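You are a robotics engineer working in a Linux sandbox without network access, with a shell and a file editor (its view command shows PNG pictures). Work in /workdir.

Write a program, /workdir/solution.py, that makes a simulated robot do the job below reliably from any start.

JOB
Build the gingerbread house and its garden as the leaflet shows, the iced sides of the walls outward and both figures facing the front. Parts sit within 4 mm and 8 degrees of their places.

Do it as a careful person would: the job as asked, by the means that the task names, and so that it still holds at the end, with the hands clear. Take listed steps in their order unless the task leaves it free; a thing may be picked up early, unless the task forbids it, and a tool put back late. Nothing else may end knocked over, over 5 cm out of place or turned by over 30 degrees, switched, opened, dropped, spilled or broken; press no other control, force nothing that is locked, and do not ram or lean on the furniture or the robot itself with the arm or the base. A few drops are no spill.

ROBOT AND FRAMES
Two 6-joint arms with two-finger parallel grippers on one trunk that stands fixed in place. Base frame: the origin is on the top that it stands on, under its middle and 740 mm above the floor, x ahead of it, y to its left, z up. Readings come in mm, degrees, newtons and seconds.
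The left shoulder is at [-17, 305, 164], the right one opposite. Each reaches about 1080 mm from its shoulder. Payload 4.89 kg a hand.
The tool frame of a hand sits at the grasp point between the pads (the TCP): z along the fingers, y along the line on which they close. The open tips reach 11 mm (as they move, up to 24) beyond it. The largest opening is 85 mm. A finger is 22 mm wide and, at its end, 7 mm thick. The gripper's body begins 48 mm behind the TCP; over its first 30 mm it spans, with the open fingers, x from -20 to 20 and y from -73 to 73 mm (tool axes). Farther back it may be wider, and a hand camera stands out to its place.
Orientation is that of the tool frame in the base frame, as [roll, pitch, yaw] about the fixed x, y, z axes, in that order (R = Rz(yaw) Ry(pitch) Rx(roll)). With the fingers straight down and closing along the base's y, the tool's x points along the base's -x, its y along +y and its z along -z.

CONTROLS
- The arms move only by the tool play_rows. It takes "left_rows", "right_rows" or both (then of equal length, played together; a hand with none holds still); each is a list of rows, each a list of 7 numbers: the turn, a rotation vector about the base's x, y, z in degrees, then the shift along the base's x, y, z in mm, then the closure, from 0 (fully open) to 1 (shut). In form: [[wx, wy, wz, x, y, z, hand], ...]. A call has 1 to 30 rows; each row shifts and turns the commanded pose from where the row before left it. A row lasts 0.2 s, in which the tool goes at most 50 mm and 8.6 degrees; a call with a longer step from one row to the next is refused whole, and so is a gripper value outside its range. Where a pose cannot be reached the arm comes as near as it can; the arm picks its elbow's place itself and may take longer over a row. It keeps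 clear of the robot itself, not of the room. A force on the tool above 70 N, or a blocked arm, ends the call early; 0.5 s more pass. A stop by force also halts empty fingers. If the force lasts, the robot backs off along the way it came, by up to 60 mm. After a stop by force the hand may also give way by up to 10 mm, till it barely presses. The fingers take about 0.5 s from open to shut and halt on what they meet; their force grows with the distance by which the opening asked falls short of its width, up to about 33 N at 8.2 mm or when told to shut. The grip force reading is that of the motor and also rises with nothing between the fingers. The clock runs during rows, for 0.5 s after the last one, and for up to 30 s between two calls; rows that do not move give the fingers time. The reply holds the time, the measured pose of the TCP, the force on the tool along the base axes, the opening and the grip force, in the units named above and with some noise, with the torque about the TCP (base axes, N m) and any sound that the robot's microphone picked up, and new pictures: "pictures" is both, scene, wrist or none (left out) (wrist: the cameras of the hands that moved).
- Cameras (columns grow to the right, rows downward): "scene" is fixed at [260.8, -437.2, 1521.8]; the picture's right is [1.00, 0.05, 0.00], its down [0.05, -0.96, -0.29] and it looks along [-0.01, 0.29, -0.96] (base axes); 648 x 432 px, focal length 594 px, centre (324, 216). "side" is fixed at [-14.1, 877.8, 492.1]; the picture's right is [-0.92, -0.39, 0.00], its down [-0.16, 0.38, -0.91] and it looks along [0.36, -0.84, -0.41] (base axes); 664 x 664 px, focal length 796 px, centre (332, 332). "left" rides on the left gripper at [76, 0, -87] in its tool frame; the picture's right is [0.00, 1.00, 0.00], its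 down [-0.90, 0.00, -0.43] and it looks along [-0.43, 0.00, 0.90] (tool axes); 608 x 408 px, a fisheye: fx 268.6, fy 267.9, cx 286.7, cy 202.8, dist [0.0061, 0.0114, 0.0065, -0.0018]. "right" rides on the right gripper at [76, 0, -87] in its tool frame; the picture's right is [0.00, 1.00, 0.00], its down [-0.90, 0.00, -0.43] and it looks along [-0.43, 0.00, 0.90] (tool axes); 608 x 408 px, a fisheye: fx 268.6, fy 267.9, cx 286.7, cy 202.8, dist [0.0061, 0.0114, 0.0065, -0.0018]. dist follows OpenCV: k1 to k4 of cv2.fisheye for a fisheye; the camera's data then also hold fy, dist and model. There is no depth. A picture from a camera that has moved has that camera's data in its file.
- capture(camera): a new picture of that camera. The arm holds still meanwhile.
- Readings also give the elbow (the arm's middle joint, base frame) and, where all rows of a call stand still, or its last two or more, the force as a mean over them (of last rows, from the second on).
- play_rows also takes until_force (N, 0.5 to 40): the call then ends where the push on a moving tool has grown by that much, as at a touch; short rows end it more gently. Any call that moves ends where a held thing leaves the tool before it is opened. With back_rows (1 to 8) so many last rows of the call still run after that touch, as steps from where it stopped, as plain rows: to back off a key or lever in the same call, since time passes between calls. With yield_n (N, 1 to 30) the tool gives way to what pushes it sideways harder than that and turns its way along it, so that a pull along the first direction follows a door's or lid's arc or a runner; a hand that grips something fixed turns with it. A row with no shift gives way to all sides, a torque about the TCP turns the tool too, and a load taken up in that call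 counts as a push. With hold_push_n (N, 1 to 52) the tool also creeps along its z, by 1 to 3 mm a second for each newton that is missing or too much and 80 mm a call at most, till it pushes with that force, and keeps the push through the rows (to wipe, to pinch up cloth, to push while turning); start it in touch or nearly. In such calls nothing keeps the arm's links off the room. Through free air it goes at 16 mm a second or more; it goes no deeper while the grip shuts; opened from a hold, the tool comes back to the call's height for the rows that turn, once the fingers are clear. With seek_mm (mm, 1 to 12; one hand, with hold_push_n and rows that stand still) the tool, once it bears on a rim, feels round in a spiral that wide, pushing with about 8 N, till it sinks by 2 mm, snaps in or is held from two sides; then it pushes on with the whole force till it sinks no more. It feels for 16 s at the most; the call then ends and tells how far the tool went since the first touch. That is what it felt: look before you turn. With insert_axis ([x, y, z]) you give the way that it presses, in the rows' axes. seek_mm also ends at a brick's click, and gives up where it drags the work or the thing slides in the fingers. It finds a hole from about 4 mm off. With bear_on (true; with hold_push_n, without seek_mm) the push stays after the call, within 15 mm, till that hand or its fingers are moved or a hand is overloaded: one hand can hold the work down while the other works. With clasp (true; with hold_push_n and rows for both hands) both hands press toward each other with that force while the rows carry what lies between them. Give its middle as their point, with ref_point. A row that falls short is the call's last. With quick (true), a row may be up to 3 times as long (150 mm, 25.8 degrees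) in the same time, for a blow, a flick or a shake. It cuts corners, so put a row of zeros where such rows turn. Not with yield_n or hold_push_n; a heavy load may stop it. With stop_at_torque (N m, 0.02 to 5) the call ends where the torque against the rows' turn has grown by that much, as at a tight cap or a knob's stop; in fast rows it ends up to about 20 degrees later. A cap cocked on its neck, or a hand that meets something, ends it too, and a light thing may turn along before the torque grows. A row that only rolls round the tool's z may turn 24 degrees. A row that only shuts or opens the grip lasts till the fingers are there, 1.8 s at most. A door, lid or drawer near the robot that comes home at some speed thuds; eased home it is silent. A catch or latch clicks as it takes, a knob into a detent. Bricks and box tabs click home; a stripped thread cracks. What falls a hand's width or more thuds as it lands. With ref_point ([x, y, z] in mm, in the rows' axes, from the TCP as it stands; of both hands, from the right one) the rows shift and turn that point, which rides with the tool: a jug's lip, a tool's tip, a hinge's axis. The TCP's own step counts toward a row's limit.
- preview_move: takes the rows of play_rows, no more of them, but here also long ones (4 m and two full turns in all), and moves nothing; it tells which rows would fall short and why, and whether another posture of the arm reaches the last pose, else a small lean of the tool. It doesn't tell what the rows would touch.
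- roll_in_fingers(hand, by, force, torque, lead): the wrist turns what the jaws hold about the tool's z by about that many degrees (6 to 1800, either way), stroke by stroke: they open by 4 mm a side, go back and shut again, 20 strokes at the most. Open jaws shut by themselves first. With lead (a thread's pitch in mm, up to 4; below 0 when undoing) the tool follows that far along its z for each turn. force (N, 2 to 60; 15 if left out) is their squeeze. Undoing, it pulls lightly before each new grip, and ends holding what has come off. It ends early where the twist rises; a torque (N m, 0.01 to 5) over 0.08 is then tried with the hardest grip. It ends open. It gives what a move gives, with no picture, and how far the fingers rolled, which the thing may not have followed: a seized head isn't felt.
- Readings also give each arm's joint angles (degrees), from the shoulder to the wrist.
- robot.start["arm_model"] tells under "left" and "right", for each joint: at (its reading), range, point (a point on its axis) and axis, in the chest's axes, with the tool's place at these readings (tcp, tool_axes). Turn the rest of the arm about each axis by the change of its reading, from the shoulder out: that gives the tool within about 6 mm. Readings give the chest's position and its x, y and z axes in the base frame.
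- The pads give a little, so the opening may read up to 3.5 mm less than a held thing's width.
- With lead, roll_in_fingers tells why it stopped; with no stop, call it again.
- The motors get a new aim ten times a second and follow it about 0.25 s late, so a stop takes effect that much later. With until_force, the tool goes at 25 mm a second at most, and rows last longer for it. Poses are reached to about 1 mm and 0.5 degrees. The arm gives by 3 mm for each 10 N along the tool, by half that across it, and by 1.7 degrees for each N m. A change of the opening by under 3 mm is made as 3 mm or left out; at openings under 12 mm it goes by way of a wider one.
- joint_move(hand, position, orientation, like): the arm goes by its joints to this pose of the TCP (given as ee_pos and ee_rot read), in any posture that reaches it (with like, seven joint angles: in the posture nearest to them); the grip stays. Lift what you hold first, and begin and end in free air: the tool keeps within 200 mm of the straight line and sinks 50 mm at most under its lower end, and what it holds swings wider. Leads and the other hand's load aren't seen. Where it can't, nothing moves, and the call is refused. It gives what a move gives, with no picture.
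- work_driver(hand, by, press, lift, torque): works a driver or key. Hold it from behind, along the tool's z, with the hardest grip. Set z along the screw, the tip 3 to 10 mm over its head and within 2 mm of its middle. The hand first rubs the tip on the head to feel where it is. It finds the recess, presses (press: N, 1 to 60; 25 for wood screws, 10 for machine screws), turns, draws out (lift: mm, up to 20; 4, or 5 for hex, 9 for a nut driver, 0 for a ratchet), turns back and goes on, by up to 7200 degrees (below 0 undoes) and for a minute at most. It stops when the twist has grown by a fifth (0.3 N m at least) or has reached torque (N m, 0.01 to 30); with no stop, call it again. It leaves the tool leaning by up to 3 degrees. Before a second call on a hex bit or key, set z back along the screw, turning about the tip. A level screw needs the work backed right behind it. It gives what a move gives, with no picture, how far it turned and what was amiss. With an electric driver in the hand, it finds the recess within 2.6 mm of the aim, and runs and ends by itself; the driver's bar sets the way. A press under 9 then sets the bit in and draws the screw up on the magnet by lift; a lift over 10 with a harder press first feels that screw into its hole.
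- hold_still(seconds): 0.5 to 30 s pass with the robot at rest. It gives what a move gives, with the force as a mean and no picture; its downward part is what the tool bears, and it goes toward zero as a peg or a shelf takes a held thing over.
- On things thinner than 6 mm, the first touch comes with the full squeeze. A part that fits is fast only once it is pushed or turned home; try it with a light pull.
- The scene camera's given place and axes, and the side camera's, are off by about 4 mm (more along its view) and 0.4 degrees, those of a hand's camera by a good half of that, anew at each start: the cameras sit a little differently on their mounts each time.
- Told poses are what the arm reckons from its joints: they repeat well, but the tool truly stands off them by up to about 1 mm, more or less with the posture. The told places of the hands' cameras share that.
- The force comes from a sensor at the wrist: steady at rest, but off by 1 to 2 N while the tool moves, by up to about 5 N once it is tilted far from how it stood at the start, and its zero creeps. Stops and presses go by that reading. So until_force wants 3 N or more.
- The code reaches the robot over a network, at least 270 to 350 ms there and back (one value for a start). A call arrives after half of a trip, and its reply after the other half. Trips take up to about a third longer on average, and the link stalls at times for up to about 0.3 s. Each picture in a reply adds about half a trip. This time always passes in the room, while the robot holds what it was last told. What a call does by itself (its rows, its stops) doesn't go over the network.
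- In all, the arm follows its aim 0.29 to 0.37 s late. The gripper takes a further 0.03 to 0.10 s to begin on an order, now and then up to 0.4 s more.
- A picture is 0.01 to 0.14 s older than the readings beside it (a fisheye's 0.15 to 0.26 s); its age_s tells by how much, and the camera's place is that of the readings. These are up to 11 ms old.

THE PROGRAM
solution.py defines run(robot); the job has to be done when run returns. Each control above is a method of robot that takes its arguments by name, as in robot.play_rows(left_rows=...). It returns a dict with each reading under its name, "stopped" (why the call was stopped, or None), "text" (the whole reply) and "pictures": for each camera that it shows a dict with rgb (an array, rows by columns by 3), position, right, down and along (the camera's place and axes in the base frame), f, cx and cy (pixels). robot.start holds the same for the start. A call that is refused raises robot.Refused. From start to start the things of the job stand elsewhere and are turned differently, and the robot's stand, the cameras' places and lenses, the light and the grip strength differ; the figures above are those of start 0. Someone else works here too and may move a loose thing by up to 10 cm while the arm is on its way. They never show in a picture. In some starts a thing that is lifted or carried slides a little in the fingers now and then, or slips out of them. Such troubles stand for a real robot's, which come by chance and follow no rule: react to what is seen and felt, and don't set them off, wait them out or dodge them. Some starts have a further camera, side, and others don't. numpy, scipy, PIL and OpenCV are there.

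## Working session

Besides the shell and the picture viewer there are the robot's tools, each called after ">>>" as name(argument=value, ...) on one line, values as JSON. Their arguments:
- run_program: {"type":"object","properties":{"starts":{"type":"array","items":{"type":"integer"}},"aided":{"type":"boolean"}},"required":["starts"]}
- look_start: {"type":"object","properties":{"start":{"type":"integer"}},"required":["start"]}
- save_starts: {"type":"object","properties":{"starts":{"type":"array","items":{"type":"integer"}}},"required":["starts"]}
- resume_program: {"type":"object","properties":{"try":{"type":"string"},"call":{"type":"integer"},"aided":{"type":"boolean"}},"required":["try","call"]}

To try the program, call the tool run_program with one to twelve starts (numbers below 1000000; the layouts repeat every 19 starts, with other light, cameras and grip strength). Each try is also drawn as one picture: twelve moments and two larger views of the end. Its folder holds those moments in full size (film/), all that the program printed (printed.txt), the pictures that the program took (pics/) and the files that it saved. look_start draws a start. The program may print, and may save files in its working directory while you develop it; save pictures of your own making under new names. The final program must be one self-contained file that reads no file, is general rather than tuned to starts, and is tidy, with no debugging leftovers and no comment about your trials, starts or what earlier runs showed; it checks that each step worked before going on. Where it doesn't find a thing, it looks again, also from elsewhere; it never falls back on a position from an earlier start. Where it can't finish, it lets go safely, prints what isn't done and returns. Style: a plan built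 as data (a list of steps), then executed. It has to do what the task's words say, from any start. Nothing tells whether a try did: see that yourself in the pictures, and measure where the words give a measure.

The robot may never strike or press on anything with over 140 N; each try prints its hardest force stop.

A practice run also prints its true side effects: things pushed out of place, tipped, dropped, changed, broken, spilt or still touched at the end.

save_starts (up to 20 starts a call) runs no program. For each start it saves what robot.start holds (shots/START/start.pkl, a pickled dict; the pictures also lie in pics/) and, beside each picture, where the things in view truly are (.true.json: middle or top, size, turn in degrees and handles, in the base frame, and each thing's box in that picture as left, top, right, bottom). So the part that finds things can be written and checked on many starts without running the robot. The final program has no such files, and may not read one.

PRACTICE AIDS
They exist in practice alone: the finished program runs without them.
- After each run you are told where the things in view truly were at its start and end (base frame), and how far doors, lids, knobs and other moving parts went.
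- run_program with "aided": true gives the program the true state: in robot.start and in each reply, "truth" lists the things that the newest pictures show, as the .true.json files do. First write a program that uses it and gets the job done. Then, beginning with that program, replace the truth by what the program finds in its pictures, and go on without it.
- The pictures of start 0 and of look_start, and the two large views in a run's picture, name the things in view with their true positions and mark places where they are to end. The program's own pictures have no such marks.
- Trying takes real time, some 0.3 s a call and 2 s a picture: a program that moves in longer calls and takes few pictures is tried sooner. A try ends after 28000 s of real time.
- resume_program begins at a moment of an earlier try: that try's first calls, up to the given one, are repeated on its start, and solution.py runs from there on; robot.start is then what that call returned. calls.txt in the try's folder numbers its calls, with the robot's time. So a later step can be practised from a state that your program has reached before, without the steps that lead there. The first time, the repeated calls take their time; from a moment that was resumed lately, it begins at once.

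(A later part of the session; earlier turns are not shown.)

```bash
cd /workdir; wc -l src/*.py; ls runs | tail -20; cat src/25_plan.py
```

```text
   83 src/00_head.py
  134 src/10_solid.py
  171 src/20_kit.py
  177 src/25_plan.py
  269 src/30_vision.py
  134 src/35_search.py
  144 src/40_robot.py
  283 src/50_arm.py
  208 src/60_scene.py
  332 src/70_work.py
 1935 total
008_start0
009_start2
010_start0
011_start0
012_start11
012_start12
012_start17
012_start3
013_start1
013_start10
013_start13
013_start14
013_start15
013_start2
013_start4
013_start5
013_start6
013_start7
013_start8
013_start9
# ----------------------------------------------------------------------------
# The kinds of parts, and the plan that the leaflet shows
# ----------------------------------------------------------------------------


def finger_reach(opening):
    """How far the fingertips stand beyond the tool's origin."""
    return math.sqrt(57.2 ** 2 - (opening / 2 - 6.5) ** 2) - 33.2


@dataclass(frozen=True, eq=False)
class Grip:
    """A way to hold a part."""
    width: float  # between the pads
    opening: float  # on the way there and back
    squeezes: tuple  # by how much less the opening is asked, try after try: enough to hold, too little to dent
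    depth: float  # how far behind their tips the pads meet the part
    slide: tuple  # how far the part may be off in the fingers, in the tool's axes
    holds: np.ndarray  # tool poses in the part's frame
    costs: np.ndarray  # how much each of them is disliked
    ball: bool = False  # whether it is for a ball, which is taken from above, however its stick points

    def holds_for(self, world):
        """The holds and their costs for a part in this pose."""
        if not self.ball:
            return self.holds, self.costs
        holds = inv(world) @ pose(*world[:3, 3]) @ self.holds
        askew = np.abs(holds[:, 2, 1])
        return holds[askew < 0.6], (self.costs + 3 * askew)[askew < 0.6]


def pinch(width, squeezes, depth, slide, spots, tilts, arounds=(0, 180), offset=0, cost=0.0, spun=(0,), ball=False, margin=9):
    """The pads meet the part at one of the spots, `offset` from their middle toward their lower edge.

    A spot is a frame with y along the closing line and z toward an untilted hand. Earlier spots are preferred.
    The hand is tilted about the closing line, turned around the spot's z, and spun about the part's z."""
    holds = np.array([[pose(yaw=spin) @ spot @ pose(pitch=tilt, yaw=around) @ pose(-offset, yaw=flip) @ FINGERS_DOWN
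                       for spin, around, tilt, flip in itertools.product(spun, arounds, tilts, (0, 180))] for spot in spots])
    costs = cost + np.repeat(0.3 * np.arange(len(spots)), holds.shape[1])
    return Grip(width, width + margin, squeezes, depth, slide, backed(holds.reshape(-1, 4, 4), finger_reach(width) - depth), costs, ball)


def stepwise(first):
    return tuple(first + 0.6 * k for k in range(8))


def by_faces(*spots):
    """A grip for a flat part that stands, at one of these (x, z) spots."""
    return pinch(THICKNESS, (0.5, 0.55, 0.6, 0.65, 0.7, 0.8, 1.4, 2), 9, (5, 0.5, 5, 0.8, 5, 0.8),
                 [pose(x, 0, z) for x, z in spots], range(-60, 61, 12), arounds=[0])


def by_edges(width, *spots):
    """A grip for a plate that lies on either face: the corners of the pads stop just short of the ground."""
    faces = [spot @ pose(pitch=face) @ pose(z=THICKNESS / 2 - 1) for spot in spots for face in (0, 180)]
    return pinch(width, stepwise(2), 3, (3, 1.5, 3, 3, 12, 3), faces, (12, 24, 36, 48, 60), offset=8, cost=4)


def across(x, z, slope=0):
    """A spot in the middle plane of a flat part, for fingers that close along its x, or at a slope to it."""
    return pose(x, 0, z, pitch=-slope) @ pose(pitch=90, yaw=90)


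@dataclass(frozen=True, eq=False)
class Kind:
    name: str
    shape: Shape
    grips: list
    rests: list  # the poses in which it can rest on bare ground
    stands: list  # the poses in which it can stand in a rack
    play: tuple  # how far it may be off where it rests


def flat_kind(name, shape, *grips, on_end=()):
    rests = [shape.resting(pose(roll=roll)) for roll in (90, -90, 0)]
    stands = [pose(), *(shape.resting(pose(pitch=side * pitch) @ pose(*-shape.middle * UP)) for pitch in on_end for side in (-1, 1))]
    return Kind(name, shape, grips, rests, stands, (3, 2, 2, 1.5, 1.5, 3))


def roof_kind():
    shape, gumdrop, around = roof_shape(), [pose(z=14.5)], range(0, 360, 15)
    width, slide = 2 * GUMDROP_RADIUS, (2, 2, 2, 4, 4, 5)
    grips = [pinch(width, stepwise(2.7), 5, slide, gumdrop, [0], around[:12]),
             pinch(width, stepwise(2.7), 3.5, slide, gumdrop, (12, 24), around, offset=5, cost=1.5),
             pinch(width, stepwise(2.7), 3.5, slide, gumdrop, (36, 48), around, offset=7.5, cost=2.5),
             by_edges(75, *(pose(x, 0, THICKNESS / 2) for x in (0, -30, 30)))]
    rests = [pose(), shape.resting(pose(roll=155)), shape.resting(pose(pitch=165))]
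    stands = [shape.resting(pose(pitch=90, yaw=90) @ pose(z=-THICKNESS / 2))]
    return Kind("roof panel", shape, grips, rests, stands, (4, 4, 2, 1.5, 1.5, 4))


def stick_kind():
    shape, spots = stick_shape(), [pose(x) for x in (0, 15, -15, 35, -35)]
    grips = [pinch(2 * STICK_RADIUS, stepwise(1.6), 3, (4, 0.7, 2, 1, 5, 1), spots, [0], [0]),
             pinch(2 * STICK_RADIUS, stepwise(1.6), 2.5, (4, 0.7, 2, 1, 8, 1), spots, (10, 25, 40), offset=8.5, cost=2)]
    return Kind("candy stick", shape, grips, [shape.resting(pose())], [], (4, 4, 2, 0, 2, 4))


def lollipop_kind(name, colour):
    shape, around = lollipop_shape(colour), range(0, 360, 15)
    width, slide = 2 * BALL_RADIUS, (2, 1, 2, 8, 8, 8)
    grips = [pinch(width, stepwise(2.5), 7.5, slide, [pose()], range(0, 61, 10), around, ball=True),
             pinch(width, stepwise(2.5), 5, slide, [pose()], range(20, 61, 10), around, offset=6, cost=1, ball=True),
             pinch(width, stepwise(2.5), 3.8, slide, [pose(roll=roll) for roll in (0, 9, -9)], range(-24, 61, 12), [0],
                   offset=6.5, cost=2, spun=around, ball=True, margin=6.5)]
    return Kind(name, shape, grips, [shape.resting(pose(roll=roll)) for roll in (80, 0)], [], (4, 4, 4, 7, 7, 0))


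TREE_TIERS = by_edges(42.8, across(0, 30.5)), by_edges(30.8, across(0, 49))
GABLE = flat_kind("gable", gable_shape(), by_faces((0, 87), (0, 93), (30, 66), (-30, 66)),
                  by_edges(76, across(30, 35, 70), across(-30, 35, -70)), on_end=[106.5])
WALL = flat_kind("wall", wall_shape(), by_faces((0, 45), (0, 49), (30, 45), (-30, 45)),
                 by_edges(56, *(across(x, 28, 90) for x in (0, 28, -28))), on_end=[90])
FORKED = flat_kind("forked tree half", forked_shape(), by_faces((0, 47), (0, 51)), *TREE_TIERS)
POINTED = flat_kind("pointed tree half", pointed_shape(), by_faces((0, 71), (0, 72), (0, 58)), *TREE_TIERS)
MAN = flat_kind("gingerbread man", man_shape(), by_faces((0, 54), (0, 59), (-5, 59), (5, 59)),
                by_edges(43.4, across(0, 38.8)), by_edges(20.2, across(0, 54)))
SNOWMAN = flat_kind("snowman", snowman_shape(), by_faces((0, 54), (0, 60), (-5, 60), (5, 60)),
                    by_edges(22.6, across(0, 45)), by_edges(31.4, across(0, 24)))
FENCE = flat_kind("fence", fence_shape(), by_faces((0, 26), (0, 30), (24, 27), (-24, 27)), by_edges(72, across(0, 25)),
                  pinch(72, stepwise(2), 8, (3, 1, 4, 2, 5, 2), [pose(z=24, yaw=90)], range(0, 49, 12), cost=2))
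ROOF = roof_kind()
STICK = stick_kind()
ORANGE_LOLLIPOP = lollipop_kind("orange lollipop", ORANGE)
PURPLE_LOLLIPOP = lollipop_kind("purple lollipop", PURPLE)


@dataclass(frozen=True, eq=False)
class Step:
    name: str
    kind: Kind
    place: np.ndarray  # the part's pose on the board
    way: tuple  # the poses that it passes on its way there; it is let go in the last


def slotted(name, kind, x, y, yaw=0, drop=RAIL_TOP - BOARD_TOP, height=0):
    """A step in which the part goes straight down, the last `drop` mm of it between other things."""
    place = pose(x, y, BOARD_TOP + height, yaw=yaw)
    return Step(name, kind, place, (raised(place, drop + 6), raised(place, -0.5)))


def walling(name, side):
    """A step in which a wall comes down askew between the gables, is turned square, and goes into its rails."""
    place = pose(46.5 * side, 36, BOARD_TOP, yaw=90 * side)
    askew = place @ pose(y=18, yaw=25)
    return Step(name, WALL, place, (raised(askew, 103), raised(askew, 14), raised(place, 14), raised(place, -0.5)))


def roofing(name, yaw):
    """A step in which a panel is laid on the gables a little too far up, and then drawn down to their hooks."""
    notch = pose(0, 36, BOARD_TOP, yaw=yaw) @ pose(58.4, 0, 55, pitch=ROOF_PITCH)
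    place = notch @ pose(-37.5, yaw=90)
    return Step(name, ROOF, place, tuple(place @ pose(0, y, z) for y, z in ((2.5, 13), (2.5, 2.5), (1, 0.5))))


RIDGE = pose(0, 36, 122, yaw=90)
PLAN = [
    slotted("back gable", GABLE, 0, 84.5, yaw=180),
    slotted("front gable", GABLE, 0, -12.5),
    walling("left wall", -1),
    walling("right wall", 1),
    roofing("left roof panel", 180),
    roofing("right roof panel", 0),
    Step("candy stick", STICK, RIDGE, (raised(RIDGE, 12), raised(RIDGE, 3.5))),
    slotted("left forked tree half", FORKED, -108, 52, yaw=-90),
    slotted("right forked tree half", FORKED, 108, 52, yaw=90),
    slotted("left pointed tree half", POINTED, -108, 52, drop=60),
    slotted("right pointed tree half", POINTED, 108, 52, drop=60),
    slotted("gingerbread man", MAN, -34, -58),
    slotted("snowman", SNOWMAN, 40, -58),
    slotted("orange lollipop", ORANGE_LOLLIPOP, -108, -34, drop=SOCKET_TOP - BOARD_TOP, height=BALL_HEIGHT),
    slotted("purple lollipop", PURPLE_LOLLIPOP, 108, -34, drop=SOCKET_TOP - BOARD_TOP, height=BALL_HEIGHT),
    slotted("left fence", FENCE, -96, -90),
    slotted("right fence", FENCE, 96, -90),
]
```

```bash
cd /workdir; cat src/70_work.py
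```

```text
# ----------------------------------------------------------------------------
# The work: choosing a grasp, picking a part up and setting it down
# ----------------------------------------------------------------------------

FAR, NEAR = 90.0, 36.0
LIFT, HOVER, RETREAT = 35.0, 22.0, 45.0
LEAST_ROOM = 0.8
STEEPEST = 76.0
TRIES = 12
CREEP = (0.25, 0.6, 0.25, 0.6, 0.2, 0.6)  # the share of a grip's slide that needs no strong evidence

Picks = collections.namedtuple("Picks", "arm part grip holds costs")
Pick = collections.namedtuple("Pick", "arm part grip hold cost")


def approach_stroke(tools):
    """The poses that a hand passes on its way to a grasp, as a stack of stacks."""
    return np.array([backed(tools, distance) for distance in (0, 12, NEAR, FAR)])


def lift_stroke(tools):
    return np.array([raised(tools, height) for height in (0, 15, LIFT)])


def place_stroke(way, holds):
    """The same for setting down along a way. `holds` are tool poses in the part's frame."""
    tools = [point @ holds for point in way]
    midway = straight(way[-2], way[-1], [0.5])[0] @ holds
    return np.array([*tools[::-1], midway, raised(tools[0], HOVER), *(backed(tools[-1], d) for d in (15, RETREAT))])


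def turns_of(kind):
    return kind.shape.symmetries[::len(kind.shape.symmetries) // 24 or 1]


class Planner(Scene):
    def holder_of(self, step):
        """The part that sits in the step's place, if one does."""
        held = [arm.load for arm in self.arms]
        return next((part for part in self.bodies if part.kind is step.kind and part not in held
                     and part.shape.alike(part.world, self.board.world @ step.place, 4, 8)), None)

    def pending(self):
        return [step for step in PLAN if not self.holder_of(step)]

    def spares(self, kind):
        """The parts of a kind that are still to be built in. One that lies on the board has to go first."""
        built = [self.holder_of(step) for step in PLAN]
        parts = [part for part in self.bodies if part.kind is kind and part not in built]
        middles = [apply(inv(self.board.world) @ part.world, part.shape.middle) for part in parts]
        return [part for part, middle in zip(parts, middles) if (np.abs(middle) < self.board.shape.high)[:2].all()] or parts

    def stroke_costs(self, arm, stroke, opening, ignore=()):
        """How much each of the strokes is disliked for its tilt and for want of room; infinite where it won't do."""
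        joints = joints_at(arm.side, stroke, JOINT_RESERVE).reshape(len(stroke), -1, 6)
        room = np.where((np.abs(joints - joints[0]).max((0, 2)) < 60) & (tilt_of(stroke[0]) < STEEPEST), np.inf, -np.inf)
        beside = np.full((len(PARKS), len(room)), np.inf)
        for stage in joints:
            hopeful = np.flatnonzero(room > LEAST_ROOM)
            for batch in np.array_split(hopeful, len(hopeful) // 200 + 1) if len(hopeful) else ():
                room[batch] = np.minimum(room[batch], arm.room(stage[batch], opening, ignore, alone=True))
                beside[:, batch] = np.minimum(beside[:, batch], [arm.room_to_other(stage[batch], park) for park in PARKS])
        room = np.minimum(room, beside.max(0) - 4)
        cost = (tilt_of(stroke[0]) / 45) ** 2 + 3 / np.clip(room, LEAST_ROOM, 8)
        return np.where(room > LEAST_ROOM, cost + norm(stroke[0, :, :2, 3] - SHOULDER[:2] * [1, arm.side]) / 600, np.inf)

    def place_costs(self, arm, step, part, grip, holds):
        """The same for the step, for each hold and each of the like ways to turn the part."""
        stroke = place_stroke(self.board.world @ step.way, (turns_of(step.kind) @ holds[:, None]).reshape(-1, 4, 4))
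        return self.stroke_costs(arm, stroke, grip.opening, [part]).reshape(len(holds), -1)

    def load_costs(self, arm, step):
        return self.place_costs(arm, step, arm.load, arm.grip, arm.hold[None])[0]

    def picks_of(self, part, shuffle=0.0):
        """All the ways to pick the part up."""
        found = []
        for arm, grip in itertools.product(self.arms, part.kind.grips):
            holds, costs = grip.holds_for(part.world)
            for stroke, opening, ignore in ((approach_stroke, grip.opening, []), (lift_stroke, grip.width, [part])):
                if len(holds):
                    costs = costs + self.stroke_costs(arm, stroke(part.world @ holds), opening, ignore) / 2
                    holds, costs = holds[costs < np.inf], costs[costs < np.inf]
            if len(holds):
                found.append(Picks(arm, part, grip, holds, costs + self.random.uniform(0, shuffle, len(costs))))
        return found

    def picks_after(self, stopover, part):
        before = part.local, part.parent
        part.local, part.parent = stopover.place, self.board
        picks = self.picks_of(part)
        part.local, part.parent = before
        return picks

    def best_pick(self, step, picks):
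        """Of these picks the one that suits the step best, or None."""
        place, options = self.board.world @ step.place, []
        for arm, part, grip, holds, costs in picks:
            likely = np.argsort(costs + (tilt_of(place @ holds) / 45) ** 2)[:600 // len(turns_of(step.kind))]
            costs = costs[likely] + self.place_costs(arm, step, part, grip, holds[likely]).min(1)
            costs += norm(part.world[:3, 3] - place[:3, 3]) / 200
            options += [Pick(arm, part, grip, holds[likely[costs.argmin()]], costs.min())] if costs.min() < np.inf else []
        return min(options, key=lambda pick: pick.cost, default=None)

    def stopovers(self, part, least=0.0):
        """Steps that put the part down in a free place at least so far off: standing in a rack, or lying on the table."""
        def nearest(places, others, needed):
            places = np.array([place for place in places if norm(place[:3, 3] - part.world[:3, 3]) >= least])
            places = places[room_among(carried(places, part.kind.shape.balls), others, table=False) > needed]
            return inv(self.board.world) @ places[np.argsort(norm(places[:, :3, 3] - part.world[:3, 3]))[:14]]

        others, steps = [other for other in self.bodies if other is not part], []
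        racks = [tray.world @ pose(side * x, y, TRAY_TOP, yaw=yaw) for side, tray in self.trays.items()
                 for x, y, _ in RACKS.values() for yaw in (0, 180)]
        for stand in part.kind.stands:
            places = nearest([rack @ stand for rack in racks], [other for other in others if other.kind], 6)
            steps += [Step("rack", part.kind, place, (raised(place, 16), raised(place, -0.5))) for place in places]
        for rest in part.kind.rests[:-1] or part.kind.rests:
            spots = self.random.uniform([200, -520, 0], [600, 660, 360], (150, 3))
            places = nearest([pose(x, y, yaw=yaw) @ rest for x, y, yaw in spots], others, 28)
            steps += [Step("table", part.kind, place, (raised(place, 16), raised(place, 1))) for place in places]
        return steps

    def detour(self, step, part, picks):
        """A stopover from which the part gets to its place, straight or by way of a second one, and the pick for it."""
        stopovers = self.stopovers(part)
        onward = functools.cache(lambda stopover: self.picks_after(stopover, part))
        last = functools.cache(lambda stopover: self.best_pick(step, onward(stopover)))
        firsts = sorted(((first, pick) for first in stopovers if (pick := self.best_pick(first, picks))), key=lambda o: o[1].cost)
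        options = list(itertools.islice((option for option in firsts if last(option[0])), 6))
        if options:
            return min(options, key=lambda option: option[1].cost + last(option[0]).cost)
        return next(((first, pick) for first, pick in firsts
                     if any(last(second) and self.best_pick(second, onward(first)) for second in stopovers)), None)

    def clearing(self, part):
        """A stopover for a loose part that keeps the fingers from this one, and the pick for it."""
        built = [self.holder_of(step) for step in PLAN]
        loose = [other for other in self.bodies if other.kind and other is not part and other not in built]
        balls = carried(part.world[None], part.shape.balls)
        for room, other in sorted(((room_among(balls, [other], False, 90)[0], other) for other in loose), key=lambda o: o[0]):
            picks = self.picks_of(other) if room < 90 else []
            for stopover in self.stopovers(other, 150) if picks else ():
                if stopover.name == "rack" and (pick := self.best_pick(stopover, picks)):
                    return stopover, pick
        return None

    def choose(self, step, shuffle):
        """The step to take, and the pick for it: this one, or else one that makes a part handier."""
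        picks = {part: self.picks_of(part, shuffle) for part in self.spares(step.kind)}
        if pick := self.best_pick(step, sum(picks.values(), [])):
            return step, pick
        for part in picks:
            if option := self.detour(step, part, picks[part]) or self.clearing(part):
                return option
        raise Setback(f"there is no way to bring a {step.kind.name} to its place")


class Builder(Planner):
    fumbles = 0  # how often the part in hand could not be set down

    def pick(self, arm, part, grip, hold):
        goal = part.world @ hold
        arm.claim(np.concatenate([approach_stroke(goal), lift_stroke(goal)]))
        arm.travel(backed(goal, FAR))
        arm.open_to(grip.opening)
        self.unsure.add(part)
        views = []
        for _ in range(2):
            views.append(arm.look())
            before, local = part.world, part.local
            if not self.measure(views, {**self.ground_near(part), part: part.kind.play})[part].good:
                part.local = local
                raise Setback(f"the {part.name} is not where it was")
            goal = shifted(goal, (part.world - before)[:3, 3]) if grip.ball else part.world @ hold
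            if arm.room(joints_at(arm.side, goal), alone=True)[0] < -1:
                raise Setback(f"there is no room to grasp the {part.name}")
            arm.move(backed(goal, NEAR))
        if arm.feel([goal]):
            raise Setback(f"the fingers met something on their way to the {part.name}")
        arm.take(part, grip, inv(part.world) @ goal)
        self.unsure.remove(part)
        self.fumbles = 0
        arm.move(raised(arm.tool, LIFT), step=12)

    def neighbours(self, part):
        return [other for other in family_of(self.board, self.bodies)[1:]
                if other is not part and norm(other.world[:3, 3] - part.world[:3, 3]) < 130]

    def check_load(self, arm, views, doubt):
        """Measures how the held part sits in the fingers and over the board; in `doubt`, it may have slid far."""
        part, seat, held = arm.load, arm.seat, arm.seat.local
        grounds = self.ground_near(part)
        matches = self.measure(views, grounds, self.neighbours(part), (9, 6, 4, 2.5, 1.5))
        for ground in grounds:
            if matches[ground].missing and matches[ground].expected > 300:
                raise Setback(f"the {ground.name} is not where it was")
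        match = settle(views, self.bodies, part, seat, [(held, 0)], np.multiply(arm.grip.slide, CREEP))
        if doubt or not match.good:
            crept = seat.local
            slid = settle(views, self.bodies, part, seat, arm.slides(held), arm.grip.slide)
            surprise = min(2 * sum(gap(crept, seat.local)), 0.12 * match.expected, 20)
            match, seat.local = (slid, seat.local) if slid.score > match.score + surprise else (match, crept)
        if match.missing:
            seat.local = held
            raise Setback(f"the {part.name} does not sit in the fingers as it did")

    def set_down(self, arm, step):
        part, costs = arm.load, self.load_costs(arm, step)
        turn = turns_of(step.kind)[costs.argmin()]
        self.fumbles += 1

        def tool_for(point):
            return self.board.world @ point @ turn @ arm.hold

        stroke = place_stroke(self.board.world @ step.way, turn @ arm.hold)
        arm.claim(stroke)
        arm.travel(raised(tool_for(step.way[0]), HOVER))
        points = np.concatenate([apply(self.board.world @ point, part.shape.outline) for point in step.way[-2:]])
        views = [arm.look()]
        for _ in range(2 if arm.grip.ball else 1):
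            views += self.watch(arm.other, points, views, stroke)
        eyes = [arm, arm.other][:len(views)]
        self.check_load(arm, views, True)

        for last, point in zip((raised(step.way[0], HOVER), *step.way), step.way):
            for _ in range(3):
                goals = [tool_for(last), tool_for(point)]
                if arm.room(joints_at(arm.side, goals), ignore=[part], alone=True).min() < -1:
                    raise Setback(f"the {part.name} has shifted too far in the fingers")
                touched = arm.feel(goals)
                self.check_load(arm, [eye.look() for eye in eyes], touched)
                if part.shape.alike(part.world, self.board.world @ point, 2.2, 3):
                    break
                arm.feel([tool_for(last) @ inv(tool_for(point)) @ arm.tool] if touched else [tool_for(last)], force=8)
            else:
                raise Setback(f"the {part.name} does not go into its place")

        arm.unload().put(self.board.world @ step.place @ turn, self.board)
        arm.open_to(arm.grip.opening)
        arm.move(backed(arm.tool, RETREAT), step=12)
        play = {**self.ground_near(part), part: part.kind.play}
        if self.measure([eye.look() for eye in eyes], play, self.neighbours(part))[part].missing:
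            self.bodies.remove(part)
            raise Setback(f"the {part.name} did not stay in its place")

    def let_go(self, arm):
        """Lowers the load onto a free patch of the table, however it is held, and opens the fingers."""
        part, reach = arm.load, 1.5 * arm.load.shape.radius
        spots = self.random.uniform([200, -520, 0], [600, 660, 0], (200, 3))
        others = [body for body in self.bodies if body is not part]
        room = room_among(np.insert(spots, 3, 0, axis=1)[:, None], others, table=False, enough=reach + 30)
        for spot in spots[np.argsort(norm(spots - arm.tool[:3, 3]) / 20 - room)][:20]:
            low = shifted(arm.tool, spot + 8 * UP - apply(arm.tool, [0, 0, finger_reach(arm.opening)]))
            joints = joints_at(arm.side, [low, raised(low, 2 * reach)])
            if arm.room(joints, ignore=[part], alone=True).min() > 0 and (way := arm.route(joints[1])) is not None:
                arm.follow(way)
                arm.feel([low], force=3)
                self.bodies.remove(arm.unload())
                arm.open_to(arm.grip.opening)
                return arm.move(backed(arm.tool, FAR), step=12)
        raise Setback(f"there is no place to put the {part.name} down")

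    def lay_aside(self, arm):
        stopovers = self.stopovers(arm.load) if self.fumbles < 4 else []
        costs = [self.load_costs(arm, stopover).min() + 5 * (stopover.name == "table") for stopover in stopovers]
        if min(costs, default=np.inf) == np.inf:
            return self.let_go(arm)
        self.set_down(arm, stopovers[np.argmin(costs)])

    def carry_out(self, step, tries):
        """Takes the step, or a step toward it."""
        for arm in self.arms:
            if arm.load:
                fitting = arm.load.kind is step.kind and self.fumbles < 3 and self.load_costs(arm, step).min() < np.inf
                return self.set_down(arm, step) if fitting else self.lay_aside(arm)
        for part in self.spares(step.kind):
            if part in self.unsure:
                self.inspect(part)
        step, pick = self.choose(step, shuffle=0.4 * tries)
        self.pick(pick.arm, pick.part, pick.grip, pick.hold)
        if self.load_costs(pick.arm, step).min() < np.inf:
            self.set_down(pick.arm, step)

    def withdraw(self):
        """Takes the hands out from among the things."""
        for arm in self.arms:
            if arm.room(arm.joints)[0] < TRAVEL_ROOM and arm.tool[2, 3] < 200:
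                arm.feel([raised(arm.tool, RETREAT) if arm.load else backed(arm.tool, RETREAT)], force=8)

    def build(self):
        """Works through the plan. After a setback, and at the end, the whole table is looked over."""
        tries, in_doubt = collections.Counter(), False
        while (pending := self.pending()) or in_doubt:
            step = pending[0] if pending else PLAN[-1]
            if tries[step] == TRIES:
                return
            try:
                if in_doubt:
                    self.withdraw()
                    self.take_stock()
                    in_doubt = False
                else:
                    self.carry_out(step, tries[step])
                    tries[step] += 1
                    in_doubt = not self.pending()
            except Setback as setback:
                print(f"{step.name}: {setback}")
                tries[step] += 1
                in_doubt = True

    def leave(self):
        self.withdraw()
        for arm in self.arms:
            if arm.load:
                self.let_go(arm)
        for arm in self.arms:
            arm.park()


def run(robot):
    builder = Builder(robot)
    try:
        for arm in builder.arms:
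            arm.move(raised(arm.tool, max(380 - arm.tool[2, 3], 0)))
        builder.calibrate(builder.take_stock())
        builder.build()
        builder.leave()
    except (Setback, robot.Refused) as trouble:
        print(f"Stopped: {trouble}")
    pending = builder.pending()
    print("Not done: " + ", ".join(step.name for step in pending) if pending else "The house and its garden are built.")
```

```bash
cd /workdir; cat src/50_arm.py
```

```text
# ----------------------------------------------------------------------------
# An arm: its readings, its moves and its camera
# ----------------------------------------------------------------------------

TRAVEL_ROOM = 12.0
SELF_ROOM = 15.0
LOAD_ROOM = 6.0
JOINT_SPREAD = np.array([28.0, 20.0, 22.0, 28.0, 24.0, 40.0])


class Setback(Exception):
    """Something did not go as planned, so that the step has to be begun anew."""


def turns_between(tools):
    return Rotation.from_matrix(tools[1:, :3, :3] @ np.swapaxes(tools[:-1, :3, :3], 1, 2)).as_rotvec(degrees=True)


def efforts(tools, step, turn):
    """How many rows each stretch between successive poses needs."""
    return np.maximum(norm(np.diff(tools[:, :3, 3], axis=0)) / step, norm(turns_between(tools)) / turn)


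def straight(start, end, fractions):
    turn = Rotation.from_matrix(end[:3, :3] @ start[:3, :3].T).as_rotvec()
    tools = np.tile(start, (len(fractions), 1, 1))
    tools[:, :3, :3] = Rotation.from_rotvec(np.outer(fractions, turn)).as_matrix() @ start[:3, :3]
    tools[:, :3, 3] += np.outer(fractions, end[:3, 3] - start[:3, 3])
    return tools


def eased(effort):
    """The fractions of a move after each row, with a soft start and a soft end."""
    speeds = np.r_[0.25, 0.6, np.ones(max(math.ceil(effort - 1.7), 0)), 0.6, 0.25, 0.08, 0]
    return np.cumsum(speeds) / speeds.sum()


def facing(target, ray, distance, roll, above=12):
    """The tool pose whose camera sees the target along this ray, some degrees above the middle of its picture."""
    level = unit(np.cross(ray, [-0.01, 0.0, 1.0]))
    T = np.eye(4)
    T[:3] = np.c_[level, np.cross(ray, level), ray, target - distance * ray]
    return T @ pose(yaw=roll) @ pose(roll=-above) @ inv(CAMERA_MOUNT)


def explore(start, end, free, random):
    """Grows a tree of free stretches from either end till the two meet. Returns the corners of a way, or None."""
    def nearest(tree, joints):
        return min(tree, key=lambda way: norm((way[-1] - joints) / JOINT_SPREAD))

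    trees = [[start]], [[end]]
    for turn in range(400):
        aim = random.normal(start + random.uniform() * (end - start) - [0, 15, 5, 20, 0, 0], JOINT_SPREAD)
        way = nearest(trees[turn % 2], aim)
        stride = min(random.uniform(0.3, 1.5) / norm((aim - way[-1]) / JOINT_SPREAD), 1)
        corner = np.clip(way[-1] + stride * (aim - way[-1]), JOINT_LOW + JOINT_RESERVE, JOINT_HIGH - JOINT_RESERVE)
        if free(way[-1], corner):
            trees[turn % 2].append(way + [corner])
            other = nearest(trees[1 - turn % 2], corner)
            if free(corner, other[-1]):
                rest = (way + [corner] + other[::-1])[::-1 if turn % 2 else 1]
                corners = []
                while len(rest) > 1:
                    corners.append(rest[0])
                    rest = rest[next((k for k in range(len(rest) - 1, 1, -1) if free(rest[0], rest[k])), 1):]
                return corners + rest
    return None


class Arm:
    def __init__(self, robot, name, obstacles):
        self.robot, self.name, self.obstacles = robot, name, obstacles
        self.side = 1 if name == "left" else -1
        self.fixtures = np.concatenate([MAST, rod(SHOULDER * [1, -self.side, 0], SHOULDER * [1, -self.side, 1], 85, 5)])
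        self.mount = Body("mount", local=CAMERA_MOUNT)
        self.random = np.random.default_rng(0)
        self.other = self.load = self.grip = None
        self.seat = Body("seat")  # the frame between the pads that the load rides in
        self.told, self.hand = np.eye(4), Body("hand", local=np.eye(4))
        self.read(robot.start)
        self.closure = closure_for(self.opening)

    @property
    def tool(self):
        """The tool's pose: the one that is told, with what the last pictures corrected."""
        return self.hand.local

    @property
    def hold(self):
        """The tool's pose in the frame of its load."""
        return inv(self.seat.local @ self.load.local)

    def assume(self, tool):
        """Gives the hand a new frame, so that earlier pictures keep theirs."""
        self.hand = self.seat.parent = Body("hand", local=tool)

    def read(self, reply):
        told = pose(*reply[f"{self.name}_ee_pos"], *reply[f"{self.name}_ee_rot"])
        self.assume(self.tool @ inv(self.told) @ told)
        self.told = told
        self.joints = np.delete(reply[f"{self.name}_joint angles"], 2)
        self.opening, self.force = reply[f"{self.name}_grip_width"], reply[f"{self.name}_grasp_force"]

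    def balls(self):
        links = link_balls(skeleton(self.side, self.joints)[0])
        return np.concatenate([links[0], carried(self.tool[None], hand_balls(self.opening))[0]])

    def bulk(self, joints, opening=None):
        """A cover of the arm, the hand and its load that no other part of the robot should enter."""
        points, tools = skeleton(self.side, joints)
        hand = hand_bulk(opening or self.opening)
        if self.load:
            hand = np.concatenate([hand, np.insert(apply(inv(self.hold), self.load.shape.outline), 3, 13, axis=1)])
        return np.concatenate([link_balls(points)[:, LINK_OF_BALL > 0] + [0, 0, 0, SELF_ROOM], carried(tools, hand)], axis=1)

    def room_to_other(self, joints, other_joints):
        """For each of a stack of joint angles, the least room to the other arm in any of these postures."""
        return room_between(self.bulk(joints), self.other.bulk(other_joints).reshape(1, -1, 4))

    def room(self, joints, opening=None, ignore=(), alone=False):
        """The room that the arm keeps from everything, for a stack of joint angles.

        With `alone`, neither its load nor the other arm counts."""
        joints = np.reshape(joints, (-1, 6))
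        room, valid = np.full(len(joints), -np.inf), ~np.isnan(joints).any(1)
        if not valid.any():
            return room
        points, tools = skeleton(self.side, joints[valid])
        opening = opening or self.opening
        links, bulk, hand = link_balls(points), self.bulk(joints[valid], opening), hand_balls(opening)
        others = self.fixtures
        if not alone:
            others = np.concatenate([others, self.other.bulk(self.other.joints)[0]])
            if self.load:
                hand = np.concatenate([hand, carried(inv(self.hold)[None], self.load.shape.balls + [0, 0, 0, LOAD_ROOM])[0]])
        balls = np.concatenate([links[:, LINK_OF_BALL > 1], carried(tools, hand)], axis=1)
        bodies = [body for body in self.obstacles if body is not self.load and body not in ignore]
        hands = bulk[:, np.count_nonzero(LINK_OF_BALL):]
        wrist = np.concatenate([links[:, LINK_OF_BALL > 6], hands], axis=1)
        room[valid] = np.min([room_among(balls, bodies), room_between(bulk, others[None]),
                              room_between(wrist, links[:, LINK_OF_BALL < 3]) - SELF_ROOM,
                              room_between(hands, links[:, LINK_OF_BALL == 4]) - SELF_ROOM], axis=0)
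        return room

    def play(self, tools, **options):
        """Takes the tool through these poses, one a row. Returns why it was stopped, if it was."""
        tools = np.concatenate([self.tool[None], tools])
        rows = np.c_[turns_between(tools), np.diff(tools[:, :3, 3], axis=0), np.full(len(tools) - 1, self.closure)]
        for first in range(0, len(rows), 30):
            reply = self.robot.play_rows(**{f"{self.name}_rows": rows[first:first + 30].tolist()}, **options)
            self.read(reply)
            if self.load and self.force < 0.6:
                self.read(self.robot.hold_still(seconds=0.5))
            if self.load and self.force < 0.6:
                part = self.unload()
                self.obstacles.remove(part)
                raise Setback(f"the {part.name} has slipped out of the fingers")
            if reply["stopped"]:
                return reply["stopped"]
        return None

    def arrive(self, tools, leeway=3.5, **options):
        """The same, where it has to get to the last pose unless it is to stop at a touch. Returns whether it did stop."""
        stopped = self.play(tools, **options)
        distance, angle = gap(self.tool, tools[-1])
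        if not (stopped and options) and (stopped or max(distance, 1.7 * angle) > leeway):
            raise Setback(f"the {self.name} arm did not arrive ({stopped or 'it fell short'})")
        return stopped is not None

    def move(self, goal, step=30.0):
        self.arrive(straight(self.tool, goal, eased(efforts(np.array([self.tool, goal]), step, 5.0)[0])))

    def feel(self, goals, force=4.0):
        """Goes slowly through the goals and stops at a touch. Returns whether there was one."""
        corners = np.array([self.tool, *goals])
        counts = np.ceil(efforts(corners, 4.0, 2.5) + 1)
        tools = [straight(a, b, 1 - (1 - np.arange(1, count + 1) / count) ** 1.2) for a, b, count in zip(corners, goals, counts)]
        return self.arrive(np.concatenate(tools), until_force=force)

    def open_to(self, opening):
        self.closure = closure_for(opening)
        self.play(np.array([self.tool] * 3))

    def take(self, part, grip, hold):
        """Shuts the fingers on the part, a little farther each time till they hold it."""
        for attempt, squeeze in enumerate(grip.squeezes):
            self.open_to(grip.width - squeeze)
            if self.force > max(3 - 0.35 * attempt, 1.9) and abs(self.opening - grip.width) < 3.5 + grip.width / 25:
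                self.load, self.grip = part, grip
                self.seat.local = pose(z=finger_reach(grip.width) - grip.depth)
                part.put(self.tool @ inv(hold), self.seat)
                part.shape = part.kind.shape.squashed(hold[:3, 1], min(0.03, 0.6 / grip.width))
                return
            self.open_to(grip.opening)
        raise Setback(f"the fingers did not get hold of the {part.name}")

    def slides(self, seat):
        """Poses that the load's seat may have slid to from this one, and how unlikely each is."""
        down = unit(self.tool[2, :3] @ seat[:3, :3] * [-1, 0, -1])
        depths, rolls = ([0], (0, -12, 12)) if self.grip.ball else ((0, 7, 14), [0])
        widest = 4 * self.grip.slide[4]
        turns = np.linspace(-widest, widest, int(widest / 9) * 2 + 1)
        return [(seat @ pose(*depth * down, pitch=turn) @ pose(roll=roll), 0.1 * (depth + abs(turn) + abs(roll)))
                for depth, roll, turn in itertools.product(depths, rolls, turns)]

    def unload(self):
        part, self.load = self.load, None
        part.put(part.world)
        part.shape = part.kind.shape
        return part

    def stretch(self, a, b):
        """Joint angles in small steps from a to b."""
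        return np.linspace(a, b, int(efforts(skeleton(self.side, np.linspace(a, b, 9))[1], 9, 3).sum()) + 2)

    def route(self, end):
        """A free way to these joint angles, as a stack of joint angles, or None."""
        start_room, end_room = self.room([self.joints, end])
        if end_room < 0:
            return None

        def free(a, b):
            joints = self.stretch(a, b)
            needed = np.minimum(start_room + 0.3 * np.abs(joints - self.joints).max(1),
                                end_room + 0.3 * np.abs(joints - end).max(1)).clip(None, TRAVEL_ROOM + 2) - 2
            return all((self.room(joints[first::4]) > needed[first::4]).all() for first in (2, 0, 1, 3))

        goal = skeleton(self.side, end)[1][0]
        for up, down in ((0, 0), (50, 50), (110, 0), (0, 110), (110, 110), (200, 200)):
            middle = joints_at(self.side, [raised(self.told, up), raised(goal, down)], JOINT_RESERVE / 2)
            corners = [self.joints, *middle[~np.isnan(middle[:, 0])], end]
            if all(free(a, b) for a, b in zip(corners, corners[1:])):
                break
        else:
            corners = explore(self.joints, end, free, self.random)
        return corners and np.concatenate([self.stretch(a, b) for a, b in zip(corners, corners[1:])])

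    def follow(self, joints):
        """Goes along a way, the slower the less room it has."""
        room = np.convolve(np.pad(self.room(joints), 3, "edge"), np.ones(7) / 7, "valid")
        pace = np.interp(room[1:], [10, 28], [0.35, 1])
        effort = np.r_[0, np.cumsum(efforts(skeleton(self.side, joints)[1], 42, 7.5) / pace + 1e-6)]
        rows = np.stack([np.interp(eased(effort[-1]) * effort[-1], effort, q) for q in joints.T], axis=1)
        self.assume(self.told)
        self.arrive(skeleton(self.side, rows)[1], leeway=10)

    def parks_clear_of(self, other_joints):
        """The parking postures that leave the other arm room for these postures, the nearest first."""
        room = self.room_to_other(PARKS, other_joints)
        order = np.argsort(norm((PARKS - self.joints) / JOINT_SPREAD) - np.minimum(room, 40))
        return PARKS[order[room[order] > 0]]

    def park(self, other_joints=None):
        for park in self.parks_clear_of(self.other.joints if other_joints is None else other_joints):
            if (way := self.route(park)) is not None:
                return self.follow(way)
        raise Setback(f"the {self.name} arm cannot make way")

    def claim(self, tools):
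        """Sends the other arm off if it is in the way of these poses."""
        joints = joints_at(self.side, tools)
        joints = joints[~np.isnan(joints[:, 0])]
        if len(joints) and self.room_to_other(joints, self.other.joints).min() < TRAVEL_ROOM:
            self.other.park(joints)

    def travel(self, goal):
        """Goes to the goal through free air. The other arm makes way if it has to."""
        end = joints_at(self.side, goal)[0]
        self.claim(goal)
        way = self.route(end)
        for park in () if np.isnan(end[0]) else self.other.parks_clear_of(end):
            if way is None and (aside := self.other.route(park)) is not None:
                self.other.follow(aside)
                way = self.route(end)
        if way is None:
            raise Setback(f"there is no free way for the {self.name} arm")
        self.follow(way)

    def look(self):
        picture = self.robot.capture(camera=self.name)["pictures"][self.name]
        return View(picture, self.hand, self.mount, np.concatenate([self.balls(), self.other.balls(), MAST]))
```

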